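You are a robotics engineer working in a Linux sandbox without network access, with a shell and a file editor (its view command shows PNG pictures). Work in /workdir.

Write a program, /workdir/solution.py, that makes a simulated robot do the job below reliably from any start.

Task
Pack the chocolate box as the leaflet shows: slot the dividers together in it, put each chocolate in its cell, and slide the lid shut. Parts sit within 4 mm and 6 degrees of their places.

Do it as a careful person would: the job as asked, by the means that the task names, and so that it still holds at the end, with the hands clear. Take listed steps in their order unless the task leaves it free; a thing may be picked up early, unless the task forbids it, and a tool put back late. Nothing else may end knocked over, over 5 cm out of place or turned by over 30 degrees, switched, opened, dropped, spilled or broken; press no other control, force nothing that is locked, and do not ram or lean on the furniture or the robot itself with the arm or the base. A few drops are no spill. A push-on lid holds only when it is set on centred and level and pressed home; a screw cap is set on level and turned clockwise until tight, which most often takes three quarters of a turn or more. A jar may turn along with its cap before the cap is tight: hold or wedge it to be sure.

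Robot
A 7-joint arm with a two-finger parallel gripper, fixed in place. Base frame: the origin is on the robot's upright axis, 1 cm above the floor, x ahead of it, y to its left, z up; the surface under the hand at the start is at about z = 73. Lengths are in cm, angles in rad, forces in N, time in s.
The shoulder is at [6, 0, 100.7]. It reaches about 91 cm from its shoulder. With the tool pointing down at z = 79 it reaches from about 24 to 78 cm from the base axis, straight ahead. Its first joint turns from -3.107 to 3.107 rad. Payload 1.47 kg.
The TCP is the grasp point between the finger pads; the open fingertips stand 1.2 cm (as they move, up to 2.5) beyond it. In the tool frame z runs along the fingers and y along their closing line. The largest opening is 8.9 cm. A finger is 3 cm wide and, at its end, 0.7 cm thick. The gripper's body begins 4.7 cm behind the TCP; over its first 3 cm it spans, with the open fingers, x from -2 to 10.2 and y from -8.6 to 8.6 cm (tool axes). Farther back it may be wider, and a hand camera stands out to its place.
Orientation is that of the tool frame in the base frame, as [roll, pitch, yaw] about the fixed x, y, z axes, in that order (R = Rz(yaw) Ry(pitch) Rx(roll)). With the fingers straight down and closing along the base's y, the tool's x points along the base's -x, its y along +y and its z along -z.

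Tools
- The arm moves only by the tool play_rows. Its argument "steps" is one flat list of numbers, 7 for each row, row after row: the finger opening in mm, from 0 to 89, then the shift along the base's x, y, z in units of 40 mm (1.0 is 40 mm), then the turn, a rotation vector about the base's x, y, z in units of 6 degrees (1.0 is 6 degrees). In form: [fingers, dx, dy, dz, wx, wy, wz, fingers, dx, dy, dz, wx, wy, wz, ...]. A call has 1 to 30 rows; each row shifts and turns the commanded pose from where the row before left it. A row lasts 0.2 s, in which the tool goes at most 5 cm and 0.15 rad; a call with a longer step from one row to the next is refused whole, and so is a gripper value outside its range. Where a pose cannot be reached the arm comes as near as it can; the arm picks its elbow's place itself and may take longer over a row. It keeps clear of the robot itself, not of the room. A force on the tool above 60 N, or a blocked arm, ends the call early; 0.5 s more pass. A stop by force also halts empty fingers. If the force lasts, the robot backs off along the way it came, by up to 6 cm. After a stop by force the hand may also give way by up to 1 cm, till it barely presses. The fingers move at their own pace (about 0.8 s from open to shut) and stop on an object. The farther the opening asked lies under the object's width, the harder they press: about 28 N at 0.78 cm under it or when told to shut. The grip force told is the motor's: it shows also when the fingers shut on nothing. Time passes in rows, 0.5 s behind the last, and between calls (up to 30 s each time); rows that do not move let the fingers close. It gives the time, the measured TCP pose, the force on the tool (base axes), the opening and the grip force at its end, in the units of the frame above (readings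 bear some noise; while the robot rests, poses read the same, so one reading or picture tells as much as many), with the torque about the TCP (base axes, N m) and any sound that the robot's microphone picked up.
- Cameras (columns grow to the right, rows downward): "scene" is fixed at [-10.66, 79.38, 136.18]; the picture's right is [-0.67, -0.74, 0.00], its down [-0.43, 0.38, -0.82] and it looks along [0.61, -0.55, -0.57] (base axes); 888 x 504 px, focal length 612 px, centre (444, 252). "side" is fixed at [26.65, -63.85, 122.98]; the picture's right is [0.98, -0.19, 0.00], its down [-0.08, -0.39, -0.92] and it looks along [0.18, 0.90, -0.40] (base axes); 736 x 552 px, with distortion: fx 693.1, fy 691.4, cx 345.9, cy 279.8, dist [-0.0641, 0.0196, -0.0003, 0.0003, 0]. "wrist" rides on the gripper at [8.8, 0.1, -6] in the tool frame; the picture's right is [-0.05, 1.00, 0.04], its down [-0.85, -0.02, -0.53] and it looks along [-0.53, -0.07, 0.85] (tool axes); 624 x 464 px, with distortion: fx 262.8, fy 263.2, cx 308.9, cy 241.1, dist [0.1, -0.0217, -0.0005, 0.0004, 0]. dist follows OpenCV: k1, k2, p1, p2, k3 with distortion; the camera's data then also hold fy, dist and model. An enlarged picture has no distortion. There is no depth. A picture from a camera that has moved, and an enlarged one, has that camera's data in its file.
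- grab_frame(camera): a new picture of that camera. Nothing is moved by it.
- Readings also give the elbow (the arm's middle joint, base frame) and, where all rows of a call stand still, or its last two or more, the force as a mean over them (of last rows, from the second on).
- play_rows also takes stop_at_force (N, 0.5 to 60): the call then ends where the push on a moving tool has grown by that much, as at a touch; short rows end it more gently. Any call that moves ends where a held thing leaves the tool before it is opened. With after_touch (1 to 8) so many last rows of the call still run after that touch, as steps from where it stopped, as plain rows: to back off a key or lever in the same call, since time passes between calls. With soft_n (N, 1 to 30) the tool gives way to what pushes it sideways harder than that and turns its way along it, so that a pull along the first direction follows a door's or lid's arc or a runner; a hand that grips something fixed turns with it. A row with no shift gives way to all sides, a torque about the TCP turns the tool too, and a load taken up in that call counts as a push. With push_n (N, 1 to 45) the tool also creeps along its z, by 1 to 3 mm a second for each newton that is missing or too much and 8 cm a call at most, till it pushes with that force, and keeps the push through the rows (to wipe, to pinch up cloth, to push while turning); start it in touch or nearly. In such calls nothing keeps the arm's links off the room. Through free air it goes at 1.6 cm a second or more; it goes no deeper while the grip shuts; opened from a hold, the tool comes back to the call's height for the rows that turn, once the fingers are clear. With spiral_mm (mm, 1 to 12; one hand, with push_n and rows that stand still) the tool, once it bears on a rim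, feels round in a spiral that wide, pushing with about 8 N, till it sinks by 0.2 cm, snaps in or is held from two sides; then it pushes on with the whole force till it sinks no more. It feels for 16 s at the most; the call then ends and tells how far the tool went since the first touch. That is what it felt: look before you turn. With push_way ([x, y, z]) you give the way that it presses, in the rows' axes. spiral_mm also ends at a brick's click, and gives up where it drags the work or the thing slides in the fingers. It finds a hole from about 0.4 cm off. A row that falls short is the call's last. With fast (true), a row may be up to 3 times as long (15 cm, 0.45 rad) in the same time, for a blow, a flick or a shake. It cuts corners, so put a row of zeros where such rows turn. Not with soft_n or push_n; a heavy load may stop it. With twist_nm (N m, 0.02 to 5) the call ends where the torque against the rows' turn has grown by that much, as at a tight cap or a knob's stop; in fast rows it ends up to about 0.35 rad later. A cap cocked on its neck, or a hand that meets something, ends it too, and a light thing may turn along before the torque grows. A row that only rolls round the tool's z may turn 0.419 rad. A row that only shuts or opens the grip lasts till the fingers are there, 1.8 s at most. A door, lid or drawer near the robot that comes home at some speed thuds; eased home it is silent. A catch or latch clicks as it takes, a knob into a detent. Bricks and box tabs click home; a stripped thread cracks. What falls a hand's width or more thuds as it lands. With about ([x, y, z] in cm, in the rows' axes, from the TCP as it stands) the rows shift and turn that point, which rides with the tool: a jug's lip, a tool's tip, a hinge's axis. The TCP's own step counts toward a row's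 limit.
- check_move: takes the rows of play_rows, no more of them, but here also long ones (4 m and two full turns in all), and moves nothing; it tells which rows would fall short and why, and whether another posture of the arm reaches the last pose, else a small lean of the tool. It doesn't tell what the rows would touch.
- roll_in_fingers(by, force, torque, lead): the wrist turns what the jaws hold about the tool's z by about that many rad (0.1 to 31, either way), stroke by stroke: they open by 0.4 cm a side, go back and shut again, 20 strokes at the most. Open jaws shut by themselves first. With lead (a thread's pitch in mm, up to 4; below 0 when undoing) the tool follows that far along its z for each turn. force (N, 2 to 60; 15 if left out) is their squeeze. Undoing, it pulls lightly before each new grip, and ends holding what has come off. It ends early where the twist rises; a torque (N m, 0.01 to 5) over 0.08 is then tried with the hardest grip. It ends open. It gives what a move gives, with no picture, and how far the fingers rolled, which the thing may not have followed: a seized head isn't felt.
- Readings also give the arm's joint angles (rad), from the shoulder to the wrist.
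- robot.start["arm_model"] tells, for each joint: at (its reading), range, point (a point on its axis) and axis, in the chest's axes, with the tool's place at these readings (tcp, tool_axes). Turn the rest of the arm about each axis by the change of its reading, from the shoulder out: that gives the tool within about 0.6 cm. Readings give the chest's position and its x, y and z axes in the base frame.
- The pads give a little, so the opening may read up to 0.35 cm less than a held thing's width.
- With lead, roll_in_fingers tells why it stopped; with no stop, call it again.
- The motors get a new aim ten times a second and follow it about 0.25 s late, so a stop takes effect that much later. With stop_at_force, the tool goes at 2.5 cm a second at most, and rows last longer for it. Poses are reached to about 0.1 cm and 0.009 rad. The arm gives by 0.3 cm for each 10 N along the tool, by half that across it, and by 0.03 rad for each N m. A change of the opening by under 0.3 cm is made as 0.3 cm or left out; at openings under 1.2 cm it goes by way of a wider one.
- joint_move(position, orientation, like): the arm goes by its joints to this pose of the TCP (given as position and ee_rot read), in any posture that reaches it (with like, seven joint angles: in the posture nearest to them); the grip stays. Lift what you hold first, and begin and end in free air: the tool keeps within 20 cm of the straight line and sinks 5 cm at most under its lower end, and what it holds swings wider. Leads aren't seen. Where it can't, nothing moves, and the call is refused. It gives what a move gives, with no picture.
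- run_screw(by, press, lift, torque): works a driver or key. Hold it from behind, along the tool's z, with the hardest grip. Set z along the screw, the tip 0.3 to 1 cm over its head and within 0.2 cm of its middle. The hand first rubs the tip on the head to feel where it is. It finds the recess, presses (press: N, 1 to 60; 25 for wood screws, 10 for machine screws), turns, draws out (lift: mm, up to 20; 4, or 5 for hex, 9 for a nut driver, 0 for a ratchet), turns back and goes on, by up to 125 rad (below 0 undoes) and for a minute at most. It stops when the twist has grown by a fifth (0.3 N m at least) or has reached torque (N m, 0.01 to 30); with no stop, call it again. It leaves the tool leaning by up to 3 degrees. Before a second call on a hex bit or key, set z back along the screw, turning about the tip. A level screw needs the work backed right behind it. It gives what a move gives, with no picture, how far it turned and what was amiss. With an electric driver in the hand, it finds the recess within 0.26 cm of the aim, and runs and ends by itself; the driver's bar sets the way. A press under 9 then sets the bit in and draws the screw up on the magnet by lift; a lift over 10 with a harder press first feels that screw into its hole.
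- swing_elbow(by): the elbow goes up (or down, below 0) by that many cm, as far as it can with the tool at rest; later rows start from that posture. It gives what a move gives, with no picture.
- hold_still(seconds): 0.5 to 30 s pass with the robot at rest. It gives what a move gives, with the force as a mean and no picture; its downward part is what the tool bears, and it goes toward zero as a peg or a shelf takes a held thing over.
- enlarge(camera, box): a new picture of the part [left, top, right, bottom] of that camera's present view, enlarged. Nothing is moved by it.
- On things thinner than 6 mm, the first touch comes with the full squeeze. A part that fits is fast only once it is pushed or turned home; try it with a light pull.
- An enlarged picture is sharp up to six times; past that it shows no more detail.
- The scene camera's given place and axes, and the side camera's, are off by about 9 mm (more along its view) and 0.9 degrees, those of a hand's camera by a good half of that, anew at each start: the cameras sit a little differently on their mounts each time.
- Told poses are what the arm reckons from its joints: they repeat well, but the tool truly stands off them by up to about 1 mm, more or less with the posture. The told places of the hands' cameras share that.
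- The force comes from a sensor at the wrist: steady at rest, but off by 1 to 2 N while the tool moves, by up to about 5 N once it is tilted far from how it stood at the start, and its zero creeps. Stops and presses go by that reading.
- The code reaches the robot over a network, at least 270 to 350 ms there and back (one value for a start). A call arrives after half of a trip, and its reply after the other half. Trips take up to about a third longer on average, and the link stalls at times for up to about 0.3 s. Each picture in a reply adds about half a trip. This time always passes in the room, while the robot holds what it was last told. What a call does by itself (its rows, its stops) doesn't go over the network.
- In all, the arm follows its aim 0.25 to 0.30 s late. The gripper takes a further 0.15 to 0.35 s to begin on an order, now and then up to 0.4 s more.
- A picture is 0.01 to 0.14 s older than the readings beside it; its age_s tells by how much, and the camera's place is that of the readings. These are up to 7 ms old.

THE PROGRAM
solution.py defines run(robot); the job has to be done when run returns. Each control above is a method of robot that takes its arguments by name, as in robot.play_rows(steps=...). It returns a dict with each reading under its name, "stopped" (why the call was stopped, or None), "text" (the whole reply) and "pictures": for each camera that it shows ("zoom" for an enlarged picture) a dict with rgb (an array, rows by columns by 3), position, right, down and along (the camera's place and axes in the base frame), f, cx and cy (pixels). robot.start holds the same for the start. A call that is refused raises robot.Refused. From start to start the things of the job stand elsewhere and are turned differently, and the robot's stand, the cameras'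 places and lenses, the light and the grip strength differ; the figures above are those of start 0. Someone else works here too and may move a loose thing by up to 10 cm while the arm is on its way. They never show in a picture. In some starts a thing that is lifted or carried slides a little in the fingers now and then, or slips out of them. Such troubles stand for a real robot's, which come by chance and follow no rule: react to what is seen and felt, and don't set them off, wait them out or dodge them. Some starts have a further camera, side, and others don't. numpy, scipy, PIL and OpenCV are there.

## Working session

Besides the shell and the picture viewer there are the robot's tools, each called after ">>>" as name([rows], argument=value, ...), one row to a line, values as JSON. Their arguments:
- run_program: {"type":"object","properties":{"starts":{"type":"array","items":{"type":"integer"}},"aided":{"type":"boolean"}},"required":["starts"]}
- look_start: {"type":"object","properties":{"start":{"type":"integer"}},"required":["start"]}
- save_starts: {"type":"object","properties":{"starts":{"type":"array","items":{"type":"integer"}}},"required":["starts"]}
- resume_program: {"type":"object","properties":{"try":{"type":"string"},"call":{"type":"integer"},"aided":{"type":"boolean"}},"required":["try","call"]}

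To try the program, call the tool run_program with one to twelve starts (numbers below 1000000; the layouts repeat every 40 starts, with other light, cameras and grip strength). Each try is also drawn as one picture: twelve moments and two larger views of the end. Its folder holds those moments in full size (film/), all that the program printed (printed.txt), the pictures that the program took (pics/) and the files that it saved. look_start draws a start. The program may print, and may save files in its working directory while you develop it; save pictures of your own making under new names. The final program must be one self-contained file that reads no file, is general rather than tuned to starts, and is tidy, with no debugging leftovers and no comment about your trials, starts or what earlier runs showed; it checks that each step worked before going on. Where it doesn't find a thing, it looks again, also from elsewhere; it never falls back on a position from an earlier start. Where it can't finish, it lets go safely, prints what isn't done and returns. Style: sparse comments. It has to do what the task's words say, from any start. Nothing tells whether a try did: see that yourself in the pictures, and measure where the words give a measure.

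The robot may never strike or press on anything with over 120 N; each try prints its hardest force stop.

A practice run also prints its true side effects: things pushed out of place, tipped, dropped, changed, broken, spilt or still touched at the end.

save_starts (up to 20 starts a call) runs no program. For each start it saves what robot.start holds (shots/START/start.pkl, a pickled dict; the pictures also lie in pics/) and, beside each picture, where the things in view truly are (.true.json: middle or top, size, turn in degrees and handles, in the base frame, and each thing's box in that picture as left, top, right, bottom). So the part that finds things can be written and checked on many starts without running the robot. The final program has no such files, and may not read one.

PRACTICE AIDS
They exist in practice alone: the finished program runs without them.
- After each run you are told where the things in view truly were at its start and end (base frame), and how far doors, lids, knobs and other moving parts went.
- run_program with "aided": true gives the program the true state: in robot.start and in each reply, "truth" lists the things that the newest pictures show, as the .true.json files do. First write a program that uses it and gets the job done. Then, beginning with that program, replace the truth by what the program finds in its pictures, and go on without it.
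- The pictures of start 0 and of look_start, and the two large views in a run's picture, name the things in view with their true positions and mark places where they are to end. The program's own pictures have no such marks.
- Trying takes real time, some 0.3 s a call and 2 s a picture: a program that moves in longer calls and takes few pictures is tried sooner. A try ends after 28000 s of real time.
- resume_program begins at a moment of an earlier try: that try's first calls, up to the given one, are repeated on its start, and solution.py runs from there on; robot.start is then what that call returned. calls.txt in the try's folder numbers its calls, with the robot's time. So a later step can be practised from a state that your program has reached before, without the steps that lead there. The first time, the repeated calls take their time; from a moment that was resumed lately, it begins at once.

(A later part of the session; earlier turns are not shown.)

```bash
cd /workdir; sed -n 1,420p src/k_steps.py
```

```text
# ---------------------------------------------------------------- the steps

class Step:
    """A piece of the job: `act` works at it and `done` looks whether it is finished."""

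    name, tries = "", 6

    def __init__(self, bench):
        self.bench, self.arm, self.eyes, self.scale = bench, bench.arm, bench.eyes, bench.scale

    def run(self):
        for self.attempt in range(self.tries):
            try:
                self.act()
            except Trouble as trouble:
                print(f"{self.name}: {trouble}.")
                note('at', self.arm.pose.p, self.arm.reply['time'], self.arm.reply['stopped'])
                if isinstance(trouble, Slipped) and self.bench.source:
                    self.bench.lost = flat(self.arm.pose.p) + (self.arm.table + 1.5) * Z
                    self.bench.let_go(self.bench.source[1])
                self.bench.put_back()
            if self.done():
                return
        raise Trouble("it did not work after several attempts")


def bare_table(view, plan, box, scale):
    """Each grid point's distance from anything but the table top and the box."""
    colour = np.log(cv2.GaussianBlur(plan.picture(view, view.colour, box.p[2]), (0, 0), 0.8) + 8)
    tint = np.dstack([colour[..., 0] - colour[..., 1], colour[..., 2] - colour[..., 1], colour[..., 1]])
    beyond = (abs(box.inv()(plan.ground)) - scale * BOX_HALF)[..., :2].max(2)
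    usual = np.nanmedian(tint[(beyond > 2) & (beyond < 7)], 0)
    bare = (abs(tint - usual + (0, 0, 0.15)) < (0.06, 0.06, 0.4)).all(2)
    bare = ndimage.median_filter(bare, 3) | (beyond < 1.8)
    return ndimage.distance_transform_edt(np.pad(bare, 1))[1:-1, 1:-1] * plan.cell


class PlaceBox(Step):
    """Moves the box, only if need be: so that the lid can be slid in, or back to where it stood."""

    name, tries = "Making room for the lid", 3

    def __init__(self, bench, home=None):
        super().__init__(bench)
        self.home = home

    def awkward(self, box):
        def at(x, yaws):
            return min(self.arm.effort(box @ Pose(vec(x, 0, 8), pointing_down(yaw))) for yaw in yaws)

        across = math.pi / 2, -math.pi / 2
        lid = min(at(10, [yaw]) + at(31, [yaw]) for yaw in across)
        astray = 0 if self.home is None else norm(box.p - self.home)
        return lid if math.isinf(lid) else lid + at(-7, across) + at(0, (0, math.pi)) + max(0, astray - 1)

    def done(self):
        return self.awkward(self.bench.box) < 4

    def act(self):
        bench, arm = self.bench, self.arm
        if self.done():
            return
        arm.asked = WIDE
        goal, grip, lift = self.choose(self.eyes.look_from(ring(bench.box.p, 40), 42))
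        bench.look_at_box()
        note('moving box', goal.p - bench.box.p, wrap(goal.yaw - bench.box.yaw) / DEG, lift)
        bench.hover(bench.box @ grip, 1.9)
        if not bench.track_box(self.eyes.look()):
            raise Trouble("the box is no longer where it was")
        bench.take(bench.box @ grip, BOX_WALL * self.scale)
        try:
            arm.line(arm.pose.moved(lift * Z), 1.0)
            arm.line((goal @ grip).moved(lift * Z), 1.2)
            arm.feel(goal @ grip, 6, 0.3)
        finally:
            held = arm.pose @ grip.inv()
            bench.box = level(flat(held.p) + arm.table * Z, held.yaw)
            bench.let_go(1.9)
            bench.look_at_box()

    def choose(self, view):
        """The nearest easy place for the box, the grip on its wall and how high to lift it."""
        box, scale = self.bench.box, self.scale
        plan = Plan(box.p, 30, 0.3)
        free = bare_table(view, plan, box, scale)
        foot = scale * BOX_HALF * lattice(np.linspace(-1, 1, 15), np.linspace(-1, 1, 9))
        walls = [pair for side in (1, -1) for pair in grips(scale * vec(0, side * 4.975, 3.55), BOX_WALL)]
        places = []
        for shift, degrees in itertools.product(lattice(range(-12, 13, 2), range(-12, 13, 2)), range(-140, 141, 10)):
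            goal = level(box.p + shift, box.yaw + degrees * DEG)
            room = free[plan.index(goal(foot))].min()
            if room > 0.8:
                cost = 0.1 * norm(shift) + (norm(shift) > 4.5) + abs(degrees) / 60 + max(0, 1.8 - room)
                places.append((cost, goal))
        options = []
        for cost, goal in sorted(places, key=lambda place: place[0]):
            if options and cost > min(option[0] for option in options):
                break
            cost += self.awkward(goal)
            if math.isfinite(cost):
                way = [box.blend(goal, share) for share in np.linspace(0, 1, 11)]
                clear = min(free[plan.index(pose(foot))].min() for pose in way) > 0.6
                options += [(cost + 2 * (not clear) + lean + self.arm.effort(*(pose @ grip for pose in way[::2])) / 3,
                             (goal, grip, 0.7 if clear else 4.8)) for lean, grip in walls if lean < 1.6]
        return cheapest(options, "there is no room to turn the box")


class Divider(Step):
    """Takes a divider off the block and pushes it down between the box's ribs."""

    tries = 9

    def __init__(self, bench, stock, length, x):
        super().__init__(bench)
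        self.stock, self.length = stock, length
        self.name = "The long divider" if length == LONG else f"Short divider {SLOTS.index(x) + 1}"
        self.seat = level(self.scale * vec(x, 0, BOX_FLOOR + DIVIDER_HIGH), 0 if length == LONG else math.pi / 2)
        self.in_slot = None

    def done(self):
        view = self.bench.look_at_box(self.slant())
        seat, fits = self.bench.box @ self.seat, []
        for height, pitch in itertools.product(np.arange(0, 2.9, 0.4), (0, -1.4, 1.4)):
            guess = seat.nudged(vec(0, 0, height, 0, pitch / self.length, 0))
            pose, score = fit(divider_top(self.length, ends=False), self.scale, guess, [view],
                              (0, 0, 0.3, 0, 0.08, 0), (0.25, 0.2, 0.15, 0.1))
            fits.append((score * min(1.0, 1.5 * shine([view], pose, 0.8 * self.length)), pose))
        score, pose = max(fits, key=lambda pair: pair[0])
        self.in_slot = pose if score > 0.5 else None
        note(self.name, score, pose.p[2] - seat.p[2], pose.tilt, level=2)
        return score > 0.5 and pose.p[2] - seat.p[2] + abs(pose.x[2]) * self.length / 2 < 0.28

    def slant(self):
        """Looking across the divider shows how high it stands."""
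        outward = self.bench.box.R.T @ toward(self.arm.bearing(self.bench.box.p))
        return 0.55 * self.seat.y * (1 if self.seat.y @ outward > 0 else -1)

    def act(self):
        if self.in_slot is not None:
            return self.press()
        stock = self.stock
        stock.find(self.length)
        try:
            fallen = [face for length, face in stock.fallen if length == self.length]
            options = self.options(stock.standing)
            if fallen and (self.bench.in_box(fallen[0].p) or not options):
                grip = Fallen(self, stock.examine(self.length, fallen[self.attempt % len(fallen)])).fetch()
            else:
                grip = self.fetch(*cheapest(options, "no divider can be gripped"))
            self.insert(grip)
        except Trouble:
            stock.across = None
            raise

    def seats(self, grip):
        seat = self.bench.box @ self.seat
        return [(self.arm.effort(pose @ grip, self.bench.above(pose @ grip, CARRY)), pose)
                for pose in (seat, seat.reversed())]

    def grips(self, depths):
        """The grips on the faces with which the divider can be put in its slot, with their costs."""
        spots = (2.3, -2.3, 0, 6.7, -6.7) if self.length == LONG else (2.2, -2.2, 0)
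        for x, depth in itertools.product(spots, depths):
            for lean, grip in grips(vec(x * self.scale, 0, -depth), DIVIDER_THICK):
                cost = min(cost for cost, _ in self.seats(grip))
                if math.isfinite(cost):
                    yield cost + lean + (depth < 1) + 0.4 * abs(abs(x) - 2.2) + 0.7 * (x * grip.x[0] > 0), grip

    def options(self, standing):
        options = []
        for part in (pose for length, pose in standing if length == self.length):
            obstacles = self.stock.obstacles(part)
            for cost, grip in self.grips((1.1, 0.6)):
                for skew in (0, 4, -4, 8, -8, 12, -12):
                    pose = skewed(part @ grip, skew)
                    effort = self.arm.effort(pose, self.bench.above(pose, HOVER))
                    room = finger_room(pose, 1.3, obstacles)
                    if math.isfinite(effort) and room > 0.05:
                        options.append((cost + effort + abs(skew) / 2 + 8 * max(0, 0.35 - room), (part, grip, skew)))
                        break
        return options

    def fetch(self, part, grip, skew):
        bench = self.bench
        note('grip', grip.p, grip.tilt / DEG, skew, level=2)
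        bench.hover(skewed(part @ grip, skew), 1.3)
        view = self.eyes.look(around(part, (self.length / 2, 0), 1))
        part, score = fit(divider_top(self.length), self.scale, part, [view], (0.1, 0.2, 0, 0, 0, 0.03), (0.25, 0.2, 0.15, 0.1))
        score *= min(1.0, 1.5 * shine([view], part, self.length * self.scale))
        note('hover', score, level=2)
        if score < 0.45:
            raise Trouble("the divider is no longer where it was")
        bench.take(skewed(part @ grip, skew), DIVIDER_THICK * self.scale, slack=0.17 + abs(skew) / 40)
        grip = part.inv() @ skewed(self.arm.pose, -skew)
        self.arm.rise(CARRY, 1.0)
        return grip

    def insert(self, grip):
        bench, arm, scale = self.bench, self.arm, self.scale
        seat = bench.box.inv() @ cheapest(self.seats(grip), "the slot is out of reach")
        clear = (BOX_TOP - BOX_FLOOR) * scale + 0.5
        for aside, along in ((0, 0), (0, 0), (0.1, 0.1), (-0.1, -0.1), (0.15, -0.2), (-0.15, 0.2)):
            grip = self.in_hand(bench.carry_to_box(seat @ grip, clear), grip)
            goal = bench.box @ seat @ grip.moved(vec(along, aside, 0))
            if self.lower(goal):
                return bench.let_go(1.3)
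            note('blocked', arm.pose.p - goal.p, arm.reply['force'])
        raise Trouble("the divider does not go between the ribs")

    def lower(self, goal):
        """Goes just past the rim, the ribs' tops and the notches in turn; False if one of them bears."""
        arm, scale = self.arm, self.scale
        for height, tolerance in ((BOX_TOP - BOX_FLOOR, 0.06), (DIVIDER_HIGH, 0.045), (DIVIDER_HIGH / 2, None)):
            if tolerance:
                ready = goal.moved((height * scale + 0.35) * Z)
                arm.play([ready])
                arm.settle(ready, tolerance, self.length / 2)
            free = arm.weigh()
            if arm.feel(goal.moved((height * scale - 0.45) * Z), 5, 0.3) or arm.weigh() - free > 0.9:
                return False
            note('lower', height, arm.pose.p - goal.p, arm.reply['force'][2] - free)
        arm.feel(goal.moved(-0.1 * Z), 6, 0.3)
        note('gap', arm.pose.p - goal.p, arm.reply['force'], level=2)
        return True

    def in_hand(self, view, grip):
        """The grip as it is now, since the divider may have slid."""
        expected = self.arm.pose @ grip.inv()
        part, score = held_divider(view, self.bench.from_afar(), self.length, self.scale, expected, grip(2 * Z))
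        note('in hand', score, expected.inv()(part.p), turn_of(expected.R.T @ part.R), level=2)
        if self.arm.opening < 0.12:
            raise Slipped("the divider is no longer in the fingers")
        return part.inv() @ self.arm.pose if score > 0.5 else grip

    def press(self):
        """Presses a divider that stands high in its slot with the shut fingertips."""
        bench, arm, top = self.bench, self.arm, self.in_slot
        x = math.copysign(min(abs(top.x[2]) * 30, 0.25 * self.length), top.x[2])
        seat = bench.box @ self.seat
        poses = [(lean, seat @ grip) for lean, grip in grips(x * X, 0, np.arange(4) * math.pi / 2)]
        pose = cheapest([(3 * lean + arm.effort(pose), pose) for lean, pose in poses], "the slot is out of reach")
        arm.asked = 0
        arm.travel(bench.above(pose, CARRY))
        arm.feel(pose.moved(-0.4 * Z), 15, 0.3)


class Fallen:
    """Gets a fallen divider between the pads; one that lies flat is first laid on the box's wall."""

    def __init__(self, step, face):
        self.step, self.bench, self.arm, self.face = step, step.bench, step.arm, face
        self.width, self.half = step.scale * DIVIDER_HIGH, step.scale * step.length / 2
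        self.stood = Pose(vec(0, self.width, -DIVIDER_THICK) / 2, turn(-X * 90 * DEG))
        self.obstacles = np.vstack([step.stock.obstacles(face), step.stock.block])
        self.holds = list(step.grips([1.2]))

    def fetch(self):
        options = self.scoops(self.face, self.obstacles) if self.face.y[2] > 0.6 else []
        if not options:
            options = self.scoops(self.lay_on_wall(), None)
        grip, pose, opening = cheapest(options, "the divider is out of reach")
        arm, start = self.arm, pose.moved(-1.7 * pose.z)
        self.bench.hover(start, opening)
        if arm.feel(start, 4.5) or arm.feel(pose, 4.5, 0.3):
            raise Trouble("the fingers met something on the way down")
        arm.jaws(0)
        note('scoop', arm.opening, arm.reply['force'], arm.pose.p - pose.p, pose.tilt / DEG)
        arm.line(arm.pose.moved(2.5 * Z - 0.8 * pose.z), 0.3)
        self.bench.source = pose, opening
        arm.rise(CARRY, 1.0)
        note('scooped', arm.opening)
        if abs(arm.opening - DIVIDER_THICK) > 0.17:
            raise Trouble("the fingers did not get hold of the part")
        return grip.moved(0.3 * (opening - 1.3) * Z)

    def scoops(self, face, obstacles):
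        """Grips on the faces in which the fingers come in aslant and the divider turns to follow them."""
        options = []
        for (cost, grip), skew in itertools.product(self.holds, range(-40, 41, 10)):
            pose = face @ self.stood @ Pose(-0.75 * Z, turn(X * skew * DEG)) @ grip.moved(0.75 * Z)
            opening = 1.3 + abs(skew) / 45
            if pose.z[2] < -0.6 and (obstacles is None or finger_room(pose, opening, obstacles) > 0):
                cost += abs(skew) / 10 + 12 * grip.tilt + self.arm.effort(pose.moved(2 * Z), self.bench.above(pose, CARRY))
                options.append((cost, (grip, pose, opening)))
        return [option for option in options if math.isfinite(option[0])]

    def rests(self):
        """Places on the box's walls, with the top edge jutting out, and the costs of the new grip there."""
        box = self.bench.box
        walls = [(x, side * 5.05, (1 - side) * math.pi / 2) for x in (0, -4, 4) for side in (1, -1)]
        for x, y, yaw in walls + [(-9.5, 0, math.pi / 2)]:
            rest = level(self.step.scale * vec(x, y, BOX_TOP + DIVIDER_THICK), yaw)
            room = np.linalg.norm(flat(self.obstacles - (box @ rest)(9 * Y)), axis=1).min()
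            cost = min((cost for cost, _ in self.scoops(box @ rest, None)), default=math.inf)
            yield cost + max(0, 6 - room) + abs(x) / 20, rest

    def edge_grips(self):
        """Grips across the divider's height, with the fingertips as level as the pads allow."""
        bench, rests, options = self.bench, list(self.rests()), []
        for x in np.arange(0.6 - self.half, self.half - 0.5, 0.7):
            for lean, grip in grips(vec(x, 0, -0.6), self.width):
                skew = np.clip(math.asin((self.face @ grip).y[2]) / DEG, -12, 12)
                pose = skewed(self.face @ grip, skew).moved(-abs(skew) / 40 * Z)
                room = finger_room(pose.moved(0.3 * Z), self.width + 0.7, self.obstacles)
                if room > 0:
                    cost = (self.arm.effort(pose, bench.above(pose, HOVER)) + 12 * abs(pose.x[2])
                            + 0.3 * (lean + abs(x)) + 6 * max(0, 0.6 - room))
                    options += [(cost + more + self.arm.effort(bench.above(bench.box @ rest @ grip, CARRY)),
                                 (pose, skew, rest)) for more, rest in rests]
        return [option for option in options if math.isfinite(option[0])]

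    def lay_on_wall(self):
        bench, arm = self.bench, self.arm
        options = self.edge_grips()
        if not options:
            self.free()
            raise Trouble("the divider had to be moved clear")
        pose, skew, rest = cheapest(options, "")
        bench.hover(pose, self.width + 0.7)
        bench.take(pose, self.width, self.width - 0.6, short=0.7 + abs(skew) / 40 + 1.5 * abs(pose.x[2]))
        grip = self.face.inv() @ skewed(arm.pose, -skew)
        grip = grip.moved(-grip.p[1] * Y)
        note('rest', rest.p, grip.p, skew)
        arm.rise(CARRY, 1.0)
        bench.carry_to_box(rest @ grip)
        goal = bench.box @ rest @ grip
        arm.settle(bench.above(goal, HOVER), 0.06, self.half)
        arm.feel(goal.moved(-0.1 * Z), 3, 0.3)
        note('laid', arm.pose.p - goal.p, arm.reply['force'], arm.opening)
        bench.let_go(self.width + 0.7)
        bench.lost = (bench.box @ rest).p
        return bench.box @ rest

    def free(self):
        """Moves the divider to where there is more room: a flat one is drawn, any other pushed."""
        bench, arm, face = self.bench, self.arm, self.face
        spots = face(lattice(vec(0, -0.5, 0.5) * self.half, (0,)))

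        def room(way):
            return np.linalg.norm(flat(self.obstacles - (spots + 4 * way)[:, None]), axis=2).min(1).mean()

        if face.tilt < 0.2 and face.p[2] < arm.table + 1.2:
            return bench.drag(spots, 4 * max(toward(face.yaw + np.arange(8) * 45 * DEG), key=room))
        high = face(math.copysign(self.width / 2, face.y[2]) * Y)
        if face.y[2] < -0.7:
            pushes = [(high + x * face.x, -unit(flat(face.z))) for x in (0, 1 - self.half, self.half - 1)]
        else:
            pushes = [(high - side * self.half * face.x + y * flat(face.p - high), side * unit(flat(face.x)))
                      for side in (1, -1) for y in (0, 1, 2)]
        poses = [(lean - 0.3 * room(way), pose, way) for spot, way in pushes
                 for lean, pose in grips(spot - 1.7 * way - 0.5 * Z, 0, heading(way) + vec(90, -90) * DEG) if lean < 1.1]
        pose, way = cheapest([(cost + arm.effort(pose, bench.above(pose, HOVER)), (pose, way)) for cost, pose, way in poses
                              if finger_room(pose, 0, self.obstacles - np.arange(6)[:, None, None] * way).min() > 0],
                             "the divider cannot be got at")
        bench.hover(pose, 0)
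        arm.feel(pose, 3)
        arm.feel(arm.pose.moved(5.2 * way), 8)
        note('pushed', way, arm.pose.p - pose.p, arm.reply['stopped'])


class DividerStock:
    """The dividers that are not yet in their slots."""

    def __init__(self, bench):
        self.bench, self.spot, self.across = bench, None, None
        self.standing, self.fallen, self.block = [], [], NO_LOAD

    def spots(self):
        bench = self.bench
        yield from bench.places(self.spot)
        for views in bench.surveys():
            known = [(bench.box.p, 13)] + [(spot, 13) for spot in (lid_spot(bench, views), sweets_spot(bench, views))
                                           if spot is not None]
            yield from clutter(views, bench.box.p, bench.arm.table, known)[:2]

    def find(self, length):
        bench = self.bench
        bench.arm.asked = WIDE
        for spot in self.spots():
            if bench.arm.radius(spot) < 92 and self.look(spot, length):
                if spot is not bench.lost:
                    self.spot = np.mean([pose.p for _, pose in self.standing + self.fallen], 0)
                self.across = self.standing[0][1].y if self.standing and not self.fallen else None
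                return
        raise Trouble("no such divider is to be seen")

    def look(self, spot, length):
        """Tells whether there is such a divider; fallen ones are looked for once anything is amiss."""
        bench, table = self.bench, self.bench.arm.table
        across = toward(bench.arm.bearing(spot) + 0.9) if self.across is None else self.across
        radius = 18 if spot is bench.lost else 14
        views = bench.eyes.look_twice(spot, radius, across=across)
        if self.across is None:
            views.append(bench.eyes.look_from(ring(spot, radius), 27, 0.3 * np.cross(across, Z)))
        found = dividers_in(views, spot, 16, table, bench.scale, [length, SHORT, SHORT, SHORT])
        self.standing, self.fallen = [pair for pair in found if not bench.in_box(pair[1].p)], []
        if length not in dict(self.standing) or self.across is None and self.spot is not None:
            self.add_fallen(views, spot, 16)
        note('dividers', len(self.standing), [(n, f.p, f.y[2], f.x[2]) for n, f in self.fallen], level=2)
        return length in dict(self.standing + self.fallen)

    def add_fallen(self, views, spot, radius):
        bench = self.bench
        found = fallen_in(views, spot, radius, bench.arm.table, bench.scale)
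        self.fallen = [(length, face) for length, face in found if face.y[2] < 0.92]
        for length, face in self.fallen:
            self.standing = [(size, pose) for size, pose in self.standing
                             if (abs(face.inv()(pose.p)) > (length / 2, 1.9, 0.8)).any()]
            for view in views:
                view.hide(around(face, bench.scale * vec(length, DIVIDER_HIGH) / 2, 0.35, -0.1))
        wood = woodwork(views, spot, bench.arm.table)
        self.block = wood[~bench.in_box(wood)]

    def examine(self, length, face):
        """The fallen divider as views from right across it show it."""
        eyes = self.bench.eyes
        views = eyes.look_twice(face.p, 13, 22, unit(np.cross(Z, face.x)), 0.45)
        self.add_fallen(views + [eyes.look_from(ring(face.p, 13), 22)], face.p, 6)
        note('examined', [(n, f.p, f.y[2], f.x[2]) for n, f in self.fallen])
        return cheapest([(norm(pose.p - face.p), pose) for size, pose in self.fallen if size == length],
```

```bash
cd /workdir; sed -n 420,820p src/k_steps.py
```

```text
        return cheapest([(norm(pose.p - face.p), pose) for size, pose in self.fallen if size == length],
                        "the fallen divider cannot be made out")

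    def obstacles(self, wanted):
        """Points on the box and on the other dividers."""
        outlines = [shape(length).at(pose, self.bench.scale)
                    for shape, found in ((divider_top, self.standing), (divider_face, self.fallen))
                    for length, pose in found if pose is not wanted]
        return np.vstack([outline.points for outline in outlines] + [self.bench.box_points()])


def sweets_spot(bench, views, kind=None):
    """The middle of the chocolates that the overview shows outside the box."""
    height = bench.arm.table + PLATTER * bench.scale
    found = [pair for view in views
             for pair in chocolates_in([view], view.on_level([view.centre * (1, 0.8)], height)[0], 34, bench.scale)]
    spots = np.array([pose.p for sort, pose in found if sort in ((kind,) if kind else ("red", "gold"))
                      and not bench.in_box(pose.p, 1)]).reshape(-1, 3)
    if not len(spots):
        return None
    near = np.linalg.norm(spots[:, None] - spots, axis=2) < 18
    return spots[near[near.sum(1).argmax()]].mean(0)


def lid_spot(bench, views):
    height = bench.arm.table + 1.4
    lid, score = strongest(lid_in([view], view.on_level([view.centre * (1, 0.8)], height)[0], 34, bench.scale)
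                           for view in views)
    return lid.p if score > 0.65 else None


class Platter:
    """The chocolates that are not yet in the box."""

    def __init__(self, bench):
        self.bench, self.spot = bench, None

    def spots(self, kind):
        if self.spot is not None:
            yield self.spot
        for views in self.bench.surveys():
            spot = sweets_spot(self.bench, views, None if self.spot is None else kind)
            if spot is not None:
                yield spot

    def find(self, kind):
        bench = self.bench
        bench.arm.asked = WIDE
        for spot in self.spots(kind):
            spot = flat(spot) + (bench.arm.table + PLATTER * bench.scale) * Z
            views = bench.eyes.look_twice(spot, 17, 29)
            found = [(sort, Pose(flat(pose.p) + spot[2] * Z) if -0.35 < pose.p[2] - spot[2] else pose)
                     for sort, pose in chocolates_in(views, spot, 18, bench.scale, 0.8)
                     if not bench.in_box(pose.p, 1)]
            note('sweets', len(found), level=2)
            if any(sort == kind for sort, _ in found):
                self.spot = np.mean([pose.p for _, pose in found], 0)
                return found
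        raise Trouble(f"no {kind} chocolate is to be seen")


class Chocolate(Step):
    """Takes a chocolate gently and lets it into its cell from just above the dividers."""

    def __init__(self, bench, platter, index):
        super().__init__(bench)
        self.platter, self.kind, self.cell = platter, bench.kinds[index], self.scale * CELLS[index]
        self.name = f"Chocolate {index + 1} ({self.kind})"
        self.width = 2.8 * self.scale
        self.loose, self.height = self.width + 0.35, GRIP_HEIGHTS[self.kind]
        along = np.arange(-9.5, 9.5, 0.12)
        walls = [lattice(along, (-4.6, 4.6, -5.1, 5.1), (3.3, 4, BOX_TOP)), lattice((-9.05, -9.5), along, (3.3, 4, BOX_TOP)),
                 lattice((9.05, 9.5), along, (GROOVE,)), lattice(along, (-0.15, 0.15), (3.3,)),
                 lattice(np.add.outer(SLOTS, (-0.15, 0.15)).ravel(), along, (3.3,)), lattice(along[::4], along[::4], (2.9,))]
        walls = self.scale * np.vstack(walls) - self.cell
        self.walls = walls[np.linalg.norm(flat(walls), axis=1) < 3.8]

    def done(self):
        view = self.bench.look_at_box(flat(self.cell) / 20)
        cell = self.bench.box(self.cell)
        pose, score = fit_chocolate([view], self.kind, self.scale, Pose(cell))
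        there = score > 0.6 and kind_at([view], pose, self.scale) == self.kind
        note(self.name, score, there, (pose.p - cell) @ self.bench.box.R, level=2 if there and norm(pose.p - cell) < 0.25 else 1)
        return there

    def act(self):
        self.insert(self.fetch())

    def drops(self, grip):
        """Tool poses that hold the chocolate as low in its cell as the fingers can go, with their costs."""
        falls, options = np.arange(0.4, 4.6, 0.04), []
        for yaw in np.arange(8) * 45 * DEG:
            turned = level(0 * Z, yaw - heading(grip.y)) @ grip
            room = finger_room(turned, self.loose, self.walls - falls[:, None, None] * Z)
            fall = falls[room < 0.07].max() + 0.1
            pose = self.bench.box @ turned.moved(self.cell + fall * Z)
            options.append((4 * fall + self.arm.effort(pose, self.bench.above(pose, CARRY)), pose))
        return options

    def choose(self, sweets):
        """The chocolate and the grip; one near the fingers' edge lets them go down beside the box's walls."""
        holds, options = [], []
        upright = grips(self.height * self.scale * Z, self.width, [0])
        for (lean, grip), offset in itertools.product(upright, (0, 1, -1)):
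            grip = grip.moved(1.05 * offset * grip.x)
            holds.append((1.5 * lean + 0.5 * abs(offset) + min(cost for cost, _ in self.drops(grip)), grip))
        for kind, part in sweets:
            if kind != self.kind:
                continue
            others = [ring(pose(self.scale * height * Z), self.scale * radius) for sort, pose in sweets
                      if pose is not part for radius, height in CUP + PROFILES[sort]]
            obstacles = np.vstack(others + [self.bench.box_points(), ring(part.p, 3.2, 40)])
            for (cost, grip), yaw in itertools.product(holds, np.arange(24) * 15 * DEG):
                pose = part @ level(0 * Z, yaw) @ grip
                room = finger_room(pose, self.width + 0.8, obstacles)
                if room > 0.05:
                    cost += self.arm.effort(pose, self.bench.above(pose, HOVER)) + 4 * max(0, 0.7 - room)
                    options.append((cost + 0.1 * abs(self.arm.posture(pose)[2]), (part, part.inv() @ pose)))
        return cheapest(options, "no such chocolate can be gripped")

    def fetch(self):
        bench = self.bench
        part, grip = self.choose(self.platter.find(self.kind))
        bench.hover(part @ grip, self.width + 0.8)
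        view = self.eyes.look(ring(part(Z), 4))
        seen, score = fit_chocolate([view], self.kind, self.scale, part)
        note('hover', score, seen.p - part.p, grip.tilt / DEG, level=2)
        if score < 0.65:
            raise Trouble("the chocolate is no longer where it was")
        self.height = max(0.9, self.height - 0.15)  # should another attempt be needed, it grips deeper
        bench.take(seen @ grip, self.width, self.width - 0.4)
        grip = seen.inv() @ self.arm.pose
        self.arm.rise(CARRY, 1.0)
        return grip.moved(-grip.y * (grip.p @ grip.y))

    def insert(self, grip):
        bench, arm = self.bench, self.arm
        place = bench.box.inv() @ cheapest(self.drops(grip), "the cell is out of reach")
        bench.carry_to_box(place)
        goal = bench.box @ place
        for ready in (bench.above(goal, BOX_TOP + 3.4), goal.moved(0.4 * Z)):
            if ready.p[2] > goal.p[2] and not arm.feel(ready, 4.5):
                arm.settle(ready, 0.06, 3)
        arm.feel(goal, 4.5, 0.3)
        note('drop', arm.pose.p - goal.p, arm.reply['stopped'], arm.reply['finger_force'], arm.reply['force'][2], (goal @ grip.inv()).p[2] - bench.box(self.cell)[2], (grip.inv().p)[0])
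        bench.let_go(self.loose)


class Lid(Step):
    """Takes the lid by its handle, feeds it into the grooves and pushes it shut."""

    name, tries = "The lid", 8

    def __init__(self, bench):
        super().__init__(bench)
        self.shut = Pose(self.scale * vec(BOX_WALL - BOX_HALF[0] + LID_HALF[0], 0, GROOVE + LID_THICK))
        self.mouth = (2 * BOX_HALF[0] - BOX_WALL) * self.scale
        self.handle = Pose(self.scale * flat(HANDLE))
        self.tips = lattice((-9,), (-4.5, 4.5))
        self.spot, self.in_grooves, self.home = None, None, None

    def in_box(self, out, lift=0.0):
        """The lid's pose when it lacks this much of being shut."""
        return self.bench.box @ self.shut.moved(out * X + lift * Z)

    def done(self):
        self.arm.asked = WIDE
        view, fits = self.bench.look_at_box(distance=30, beyond=12), []
        for out in np.arange(0, self.mouth - 5, 0.5):
            lid, score = fit_lid([view], self.scale, self.in_box(out), (0.4, 0.1, 0.05, 0, 0, 0.01), LID_ENDS)
            window = math.prod(support([(view, edge.at(lid, self.scale))], 0.25, 0.35) for edge in LID_WINDOW)
            fits.append((lid, (0.9 + 0.1 * score) * window * has_handle([view], lid, self.scale)))
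        lid, score = strongest(fits)
        out = self.in_box(0).inv()(lid.p)[0]
        self.in_grooves = out if score > 0.4 else None
        note('lid at', score, out)
        return score > 0.4 and out < 0.2

    def act(self):
        if self.in_grooves is not None:
            return self.push(self.in_grooves)
        if self.home is None:
            self.home = self.bench.box.p
        lid = self.find()
        depth = self.depth(lid)
        if depth is None:
            PlaceBox(self.bench, self.home).run()
        elif depth > 4:
            return self.push(self.mouth - depth)
        options = self.options(lid)
        if all(math.isinf(cost) for cost, _ in options):
            return self.drag(lid)
        grip = self.fetch(lid, *cheapest(options, ""))
        if depth is None:
            return self.feed(grip)
        free = self.arm.weigh() - 0.4
        self.arm.play(self.arm.steps(self.arm.pose, self.in_box(self.mouth - depth, 0.1) @ grip, 0.5))
        self.bench.from_afar(10)
        self.slide(grip, depth, free)

    def depth(self, lid):
        """How far the lid's tip already sticks in the grooves, if it does."""
        x, y, z = self.in_box(self.mouth).inv()(lid(-self.scale * LID_HALF[0] * X)) + self.scale * LID_HALF[0] * X
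        return -x if x < -0.2 and abs(y) < 0.7 and abs(z) < 0.55 and lid.x @ self.bench.box.x > 0.97 else None

    def find(self):
        bench = self.bench
        self.arm.asked = WIDE
        for spot in itertools.chain(bench.places(self.spot), (lid_spot(bench, views) for views in bench.surveys())):
            if spot is not None:
                views = self.eyes.look_twice(spot, 13)
                lid, score = strongest(lid_in(views, flat(spot) + (self.arm.table + height) * Z, 12, self.scale)
                                       for height in (1.2, 3.8))
                note('lid', score, level=2)
                if score > 0.65:
                    self.spot = lid.p
                    return lid
        raise Trouble("the lid is not to be seen")

    def width(self, grip):
        return 2 * self.scale * HANDLE_HALF[abs(grip.y).argmax()]

    def grips(self):
        """Grips across the handle and, at a price, on its ends."""
        tip = self.handle.p + 0.3 * Z
        for price, half, yaw in zip((0, 1.5), HANDLE_HALF, (math.pi / 2, 0)):
            for lean, grip in grips(tip, 2 * half * self.scale, (yaw, yaw + math.pi)):
                yield price + lean, grip.moved(1.15 * math.sin(grip.tilt) * Z)

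    def options(self, lid):
        """Grips with their skews; only in the narrow grip does the lid turn to follow the pads."""
        options = []
        for (cost, grip), skew in itertools.product(self.grips(), range(-15, 16, 3)):
            cost += abs(skew) / 3.5 * self.width(grip)
            grip = grip.moved((self.width(grip) / 2 + 0.7) * abs(skew) * DEG * Z)
            if abs(grip.y[1]) > 0.5:
                grip, skew = skewed(grip, skew), 0
            pose = skewed(lid @ grip, skew)
            cost += self.arm.effort(pose, self.bench.above(pose, HOVER),
                                    self.in_box(self.mouth - 8) @ grip, self.in_box(self.mouth + 2.5) @ grip)
            options.append((cost if cost < 20 else math.inf, (grip, skew)))
        return options

    def drag(self, lid):
        shift = -12 * toward(self.arm.bearing(lid.p))
        self.bench.drag(lid(lattice((0, -2, -4, -6), (0, -2, 2))), shift)
        self.spot = lid.p + shift

    def fetch(self, lid, grip, skew):
        bench, arm = self.bench, self.arm
        note('lid grip', self.width(grip), grip.tilt / DEG, skew, lid.tilt / DEG)
        bench.hover(skewed(lid @ grip, skew), self.width(grip) + 1.3)
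        lid, score = fit(LID_FRAME, self.scale, lid, [self.eyes.look()], (0.5, 0.5, 0.05, 0, 0, 0.04))
        note('hover', score, level=2)
        if score < 0.55:
            raise Trouble("the lid is no longer where it was")
        bench.take(skewed(lid @ grip, skew), self.width(grip), slack=0.45 + abs(skew) / 40)
        return lid.inv() @ skewed(arm.pose, -skew)

    def locate(self, views, lid, slack, wide):
        """The lid's pose in the views; a wide search tries it drooping and rolled, the mildest first."""
        fits = [(lid, 0)]
        turns = lattice((0, -2, 2, -4, 4), np.arange(-9, 7.1, 0.75)) if wide else [0 * Z]
        for angles in sorted(turns, key=norm):
            if views and strongest(fits)[1] < 0.8:
                guess = lid @ self.handle.nudged(np.r_[0 * Z, angles * DEG]) @ self.handle.inv()
                pose, score = fit_lid(views, self.scale, guess, slack)
                fits.append((pose, score - 0.03 * (wrap(pose.yaw - guess.yaw) / slack[5]) ** 2))
        seen, score = strongest(fits)
        if views: note('lid in hand', len(views), len(fits), score, lid.inv()(seen(-9 * X)) + 9 * X, turn_of(lid.R.T @ seen.R), level=2)
        return (seen, True) if score > 0.6 else (lid, False)

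    def in_hand(self, grip):
        """The grip as it is now: the wrist camera shows how the lid sits, the others where its tip hangs."""
        close = [self.eyes.look()] if grip.x[0] < 0.5 else []
        lid, known = self.locate(close, self.arm.pose @ grip.inv(), (0.1, 0.5, 0.3, 0.08, 0.03, 0.03), True)
        afar = self.bench.from_afar(10)
        lid, seen = self.locate(afar, lid, (0.1, 0.1, 0.1, 0.008, 0.01 if known else 0.03, 0.007), not known)
        if (close or afar) and not (known or seen):
            raise Trouble("the lid does not sit right in the fingers")
        return lid.inv() @ self.arm.pose

    def feed(self, grip):
        """Brings the lid's tip into the grooves; where it misses them, the box gives way."""
        bench, arm = self.bench, self.arm
        arm.load = grip.inv()(around(Pose(), LID_HALF, 0))
        arm.rise(CARRY + 2, 1.0)
        arm.travel(bench.above(self.in_box(self.mouth + 2.5) @ grip, CARRY + 2), 2.5)
        arm.line(self.in_box(self.mouth + 2.5, 0.5) @ grip, 1.0)
        for lift in (0.0, -0.1, 0.12):
            ready = self.in_box(self.mouth + 0.5, lift)
            for _ in range(4):
                grip = self.in_hand(grip)
                if abs((arm.pose @ grip.inv())(self.tips) - ready(self.tips)).max() < 0.11:
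                    break
                arm.settle(ready @ grip, 0.05, 18)
            grip = self.touched(grip)
            arm.settle(ready @ grip, 0.05, 18)
            free = arm.weigh()
            stopped = arm.feel(arm.pose.moved(-2 * bench.box.x), 6, 0.3)
            depth = 1.5 - (bench.shoved() if bench.watching else self.shoved_by_feel(free))
            if not stopped and (depth > 0.85 or depth > 0.4 and arm.weigh() - free < -0.4):
                return self.slide(grip, depth, free)
            note('!! lid blocked', lift, depth)
            arm.line(self.in_box(self.mouth + 2.5, lift) @ grip, 0.6)
            bench.shoved()
        raise Trouble("the lid does not enter the grooves")

    def touched(self, grip):
        """The grip with the tip's height set right by a touch on top of the rails."""
        arm, top, error = self.arm, (BOX_TOP - GROOVE) * self.scale, 0.0
        outside, inside = (self.in_box(self.mouth + out, top + 0.6) @ grip for out in (0.5, -1.3))
        arm.line(outside, 1.0)
        arm.line(inside, 1.0)
        free = arm.weigh()
        for drop in np.arange(0.3, 1.4, 0.2):
            arm.line(inside.moved(-drop * Z))
            bearing = arm.weigh() - free
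            note('tip', ((arm.pose @ grip.inv())(-8 * X) - self.in_box(0, top).p)[2], bearing)
            if bearing > 0.6:
                error = ((arm.pose @ grip.inv())(-8 * X) - self.in_box(0, top).p)[2] + 0.05 * bearing
                break
        arm.line(inside, 1.0)
        arm.line(outside, 1.0)
        note('tip error', error)
        return self.handle.nudged(vec(0, 0, 0, 0, error / 16.3, 0)) @ self.handle.inv() @ grip

    def shoved_by_feel(self, free):
        """A tip that has entered is held down by the rails; any other has pushed the box along."""
        bench, arm, pose = self.bench, self.arm, self.arm.pose
        for lift in (0.25, 0.5, 0.75):
            arm.line(pose.moved(lift * Z))
            note('lifted', lift, arm.reply['force'][2] - free)
            if arm.weigh() - free < -0.8:
                arm.line(pose)
                return 0.0
        bench.box = bench.box.moved(-1.5 * bench.box.x)
        return 1.5

    def slide(self, grip, depth, free):
        """Slides the lid on until the grooves can bear it; it must rest on the box, not lift it."""
        bench, arm = self.bench, self.arm
        track, shoved = (bench.box.inv() @ arm.pose).moved(depth * X), 0.0
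        try:
            while depth + 1.2 * shoved < 7 and shoved < 3.5:
                for _ in range(3):
                    bearing = arm.weigh() - free
                    if bearing > -0.45:
                        break
                    track = track.moved(-0.2 * Z)
                    arm.line(bench.box @ track.moved(-depth * X))
                    note('lowered', bearing)
                track = track.moved(np.clip(0.06 * (bearing - 0.4), -0.05, 0.1) * Z)
                if arm.feel(bench.box @ track.moved(-(depth + 2.2) * X), 8, 0.45):
                    raise Trouble("the lid sticks in the grooves")
                way = max(0.0, bench.shoved())
                depth, shoved = depth + 2.2 - way, shoved + way
        finally:
            self.spot = (arm.pose @ grip.inv()).p
            bench.let_go(self.width(grip) + 1.3)

    def push(self, out):
        """Straddles the handle and eases the lid home with the rear finger."""
        bench, arm = self.bench, self.arm
        grip = cheapest([(3 * cost + arm.effort(self.in_box(0) @ grip, self.in_box(out) @ grip), grip.moved(0.3 * Z))
                         for cost, grip in self.grips() if abs(grip.y[0]) > 0.5], "the lid's handle is out of reach")
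        arm.asked = self.width(grip) + 1.6
        arm.travel(bench.above(self.in_box(out) @ grip, CARRY))
        if arm.feel(self.in_box(out) @ grip):
            raise Trouble("the fingers met something on the way down")
        arm.feel(self.in_box(-1.3) @ grip, 15, 0.35)
        note('pushed', arm.reply['force'], arm.reply['stopped'])
        arm.line(arm.pose.moved(0.6 * bench.box.x))


def run(robot):
    bench = Bench(robot)
    doing = "Looking over the table"
    try:
        bench.survey()
        bench.read_leaflet()
        bench.measure_box()
        stock, platter = DividerStock(bench), Platter(bench)
        steps = [PlaceBox(bench), Divider(bench, stock, LONG, 0.0)]
        steps += [Divider(bench, stock, SHORT, x) for x in SLOTS]
        steps += [Chocolate(bench, platter, index) for index in range(len(CELLS))]
        steps += [Lid(bench)]
        for step in steps:
            doing = step.name
            step.run()
        print("The box is packed and its lid is shut.")
    except (Trouble, robot.Refused) as trouble:
        print(f"Not done from this step on. {doing}: {trouble}.")
    bench.put_back()
```

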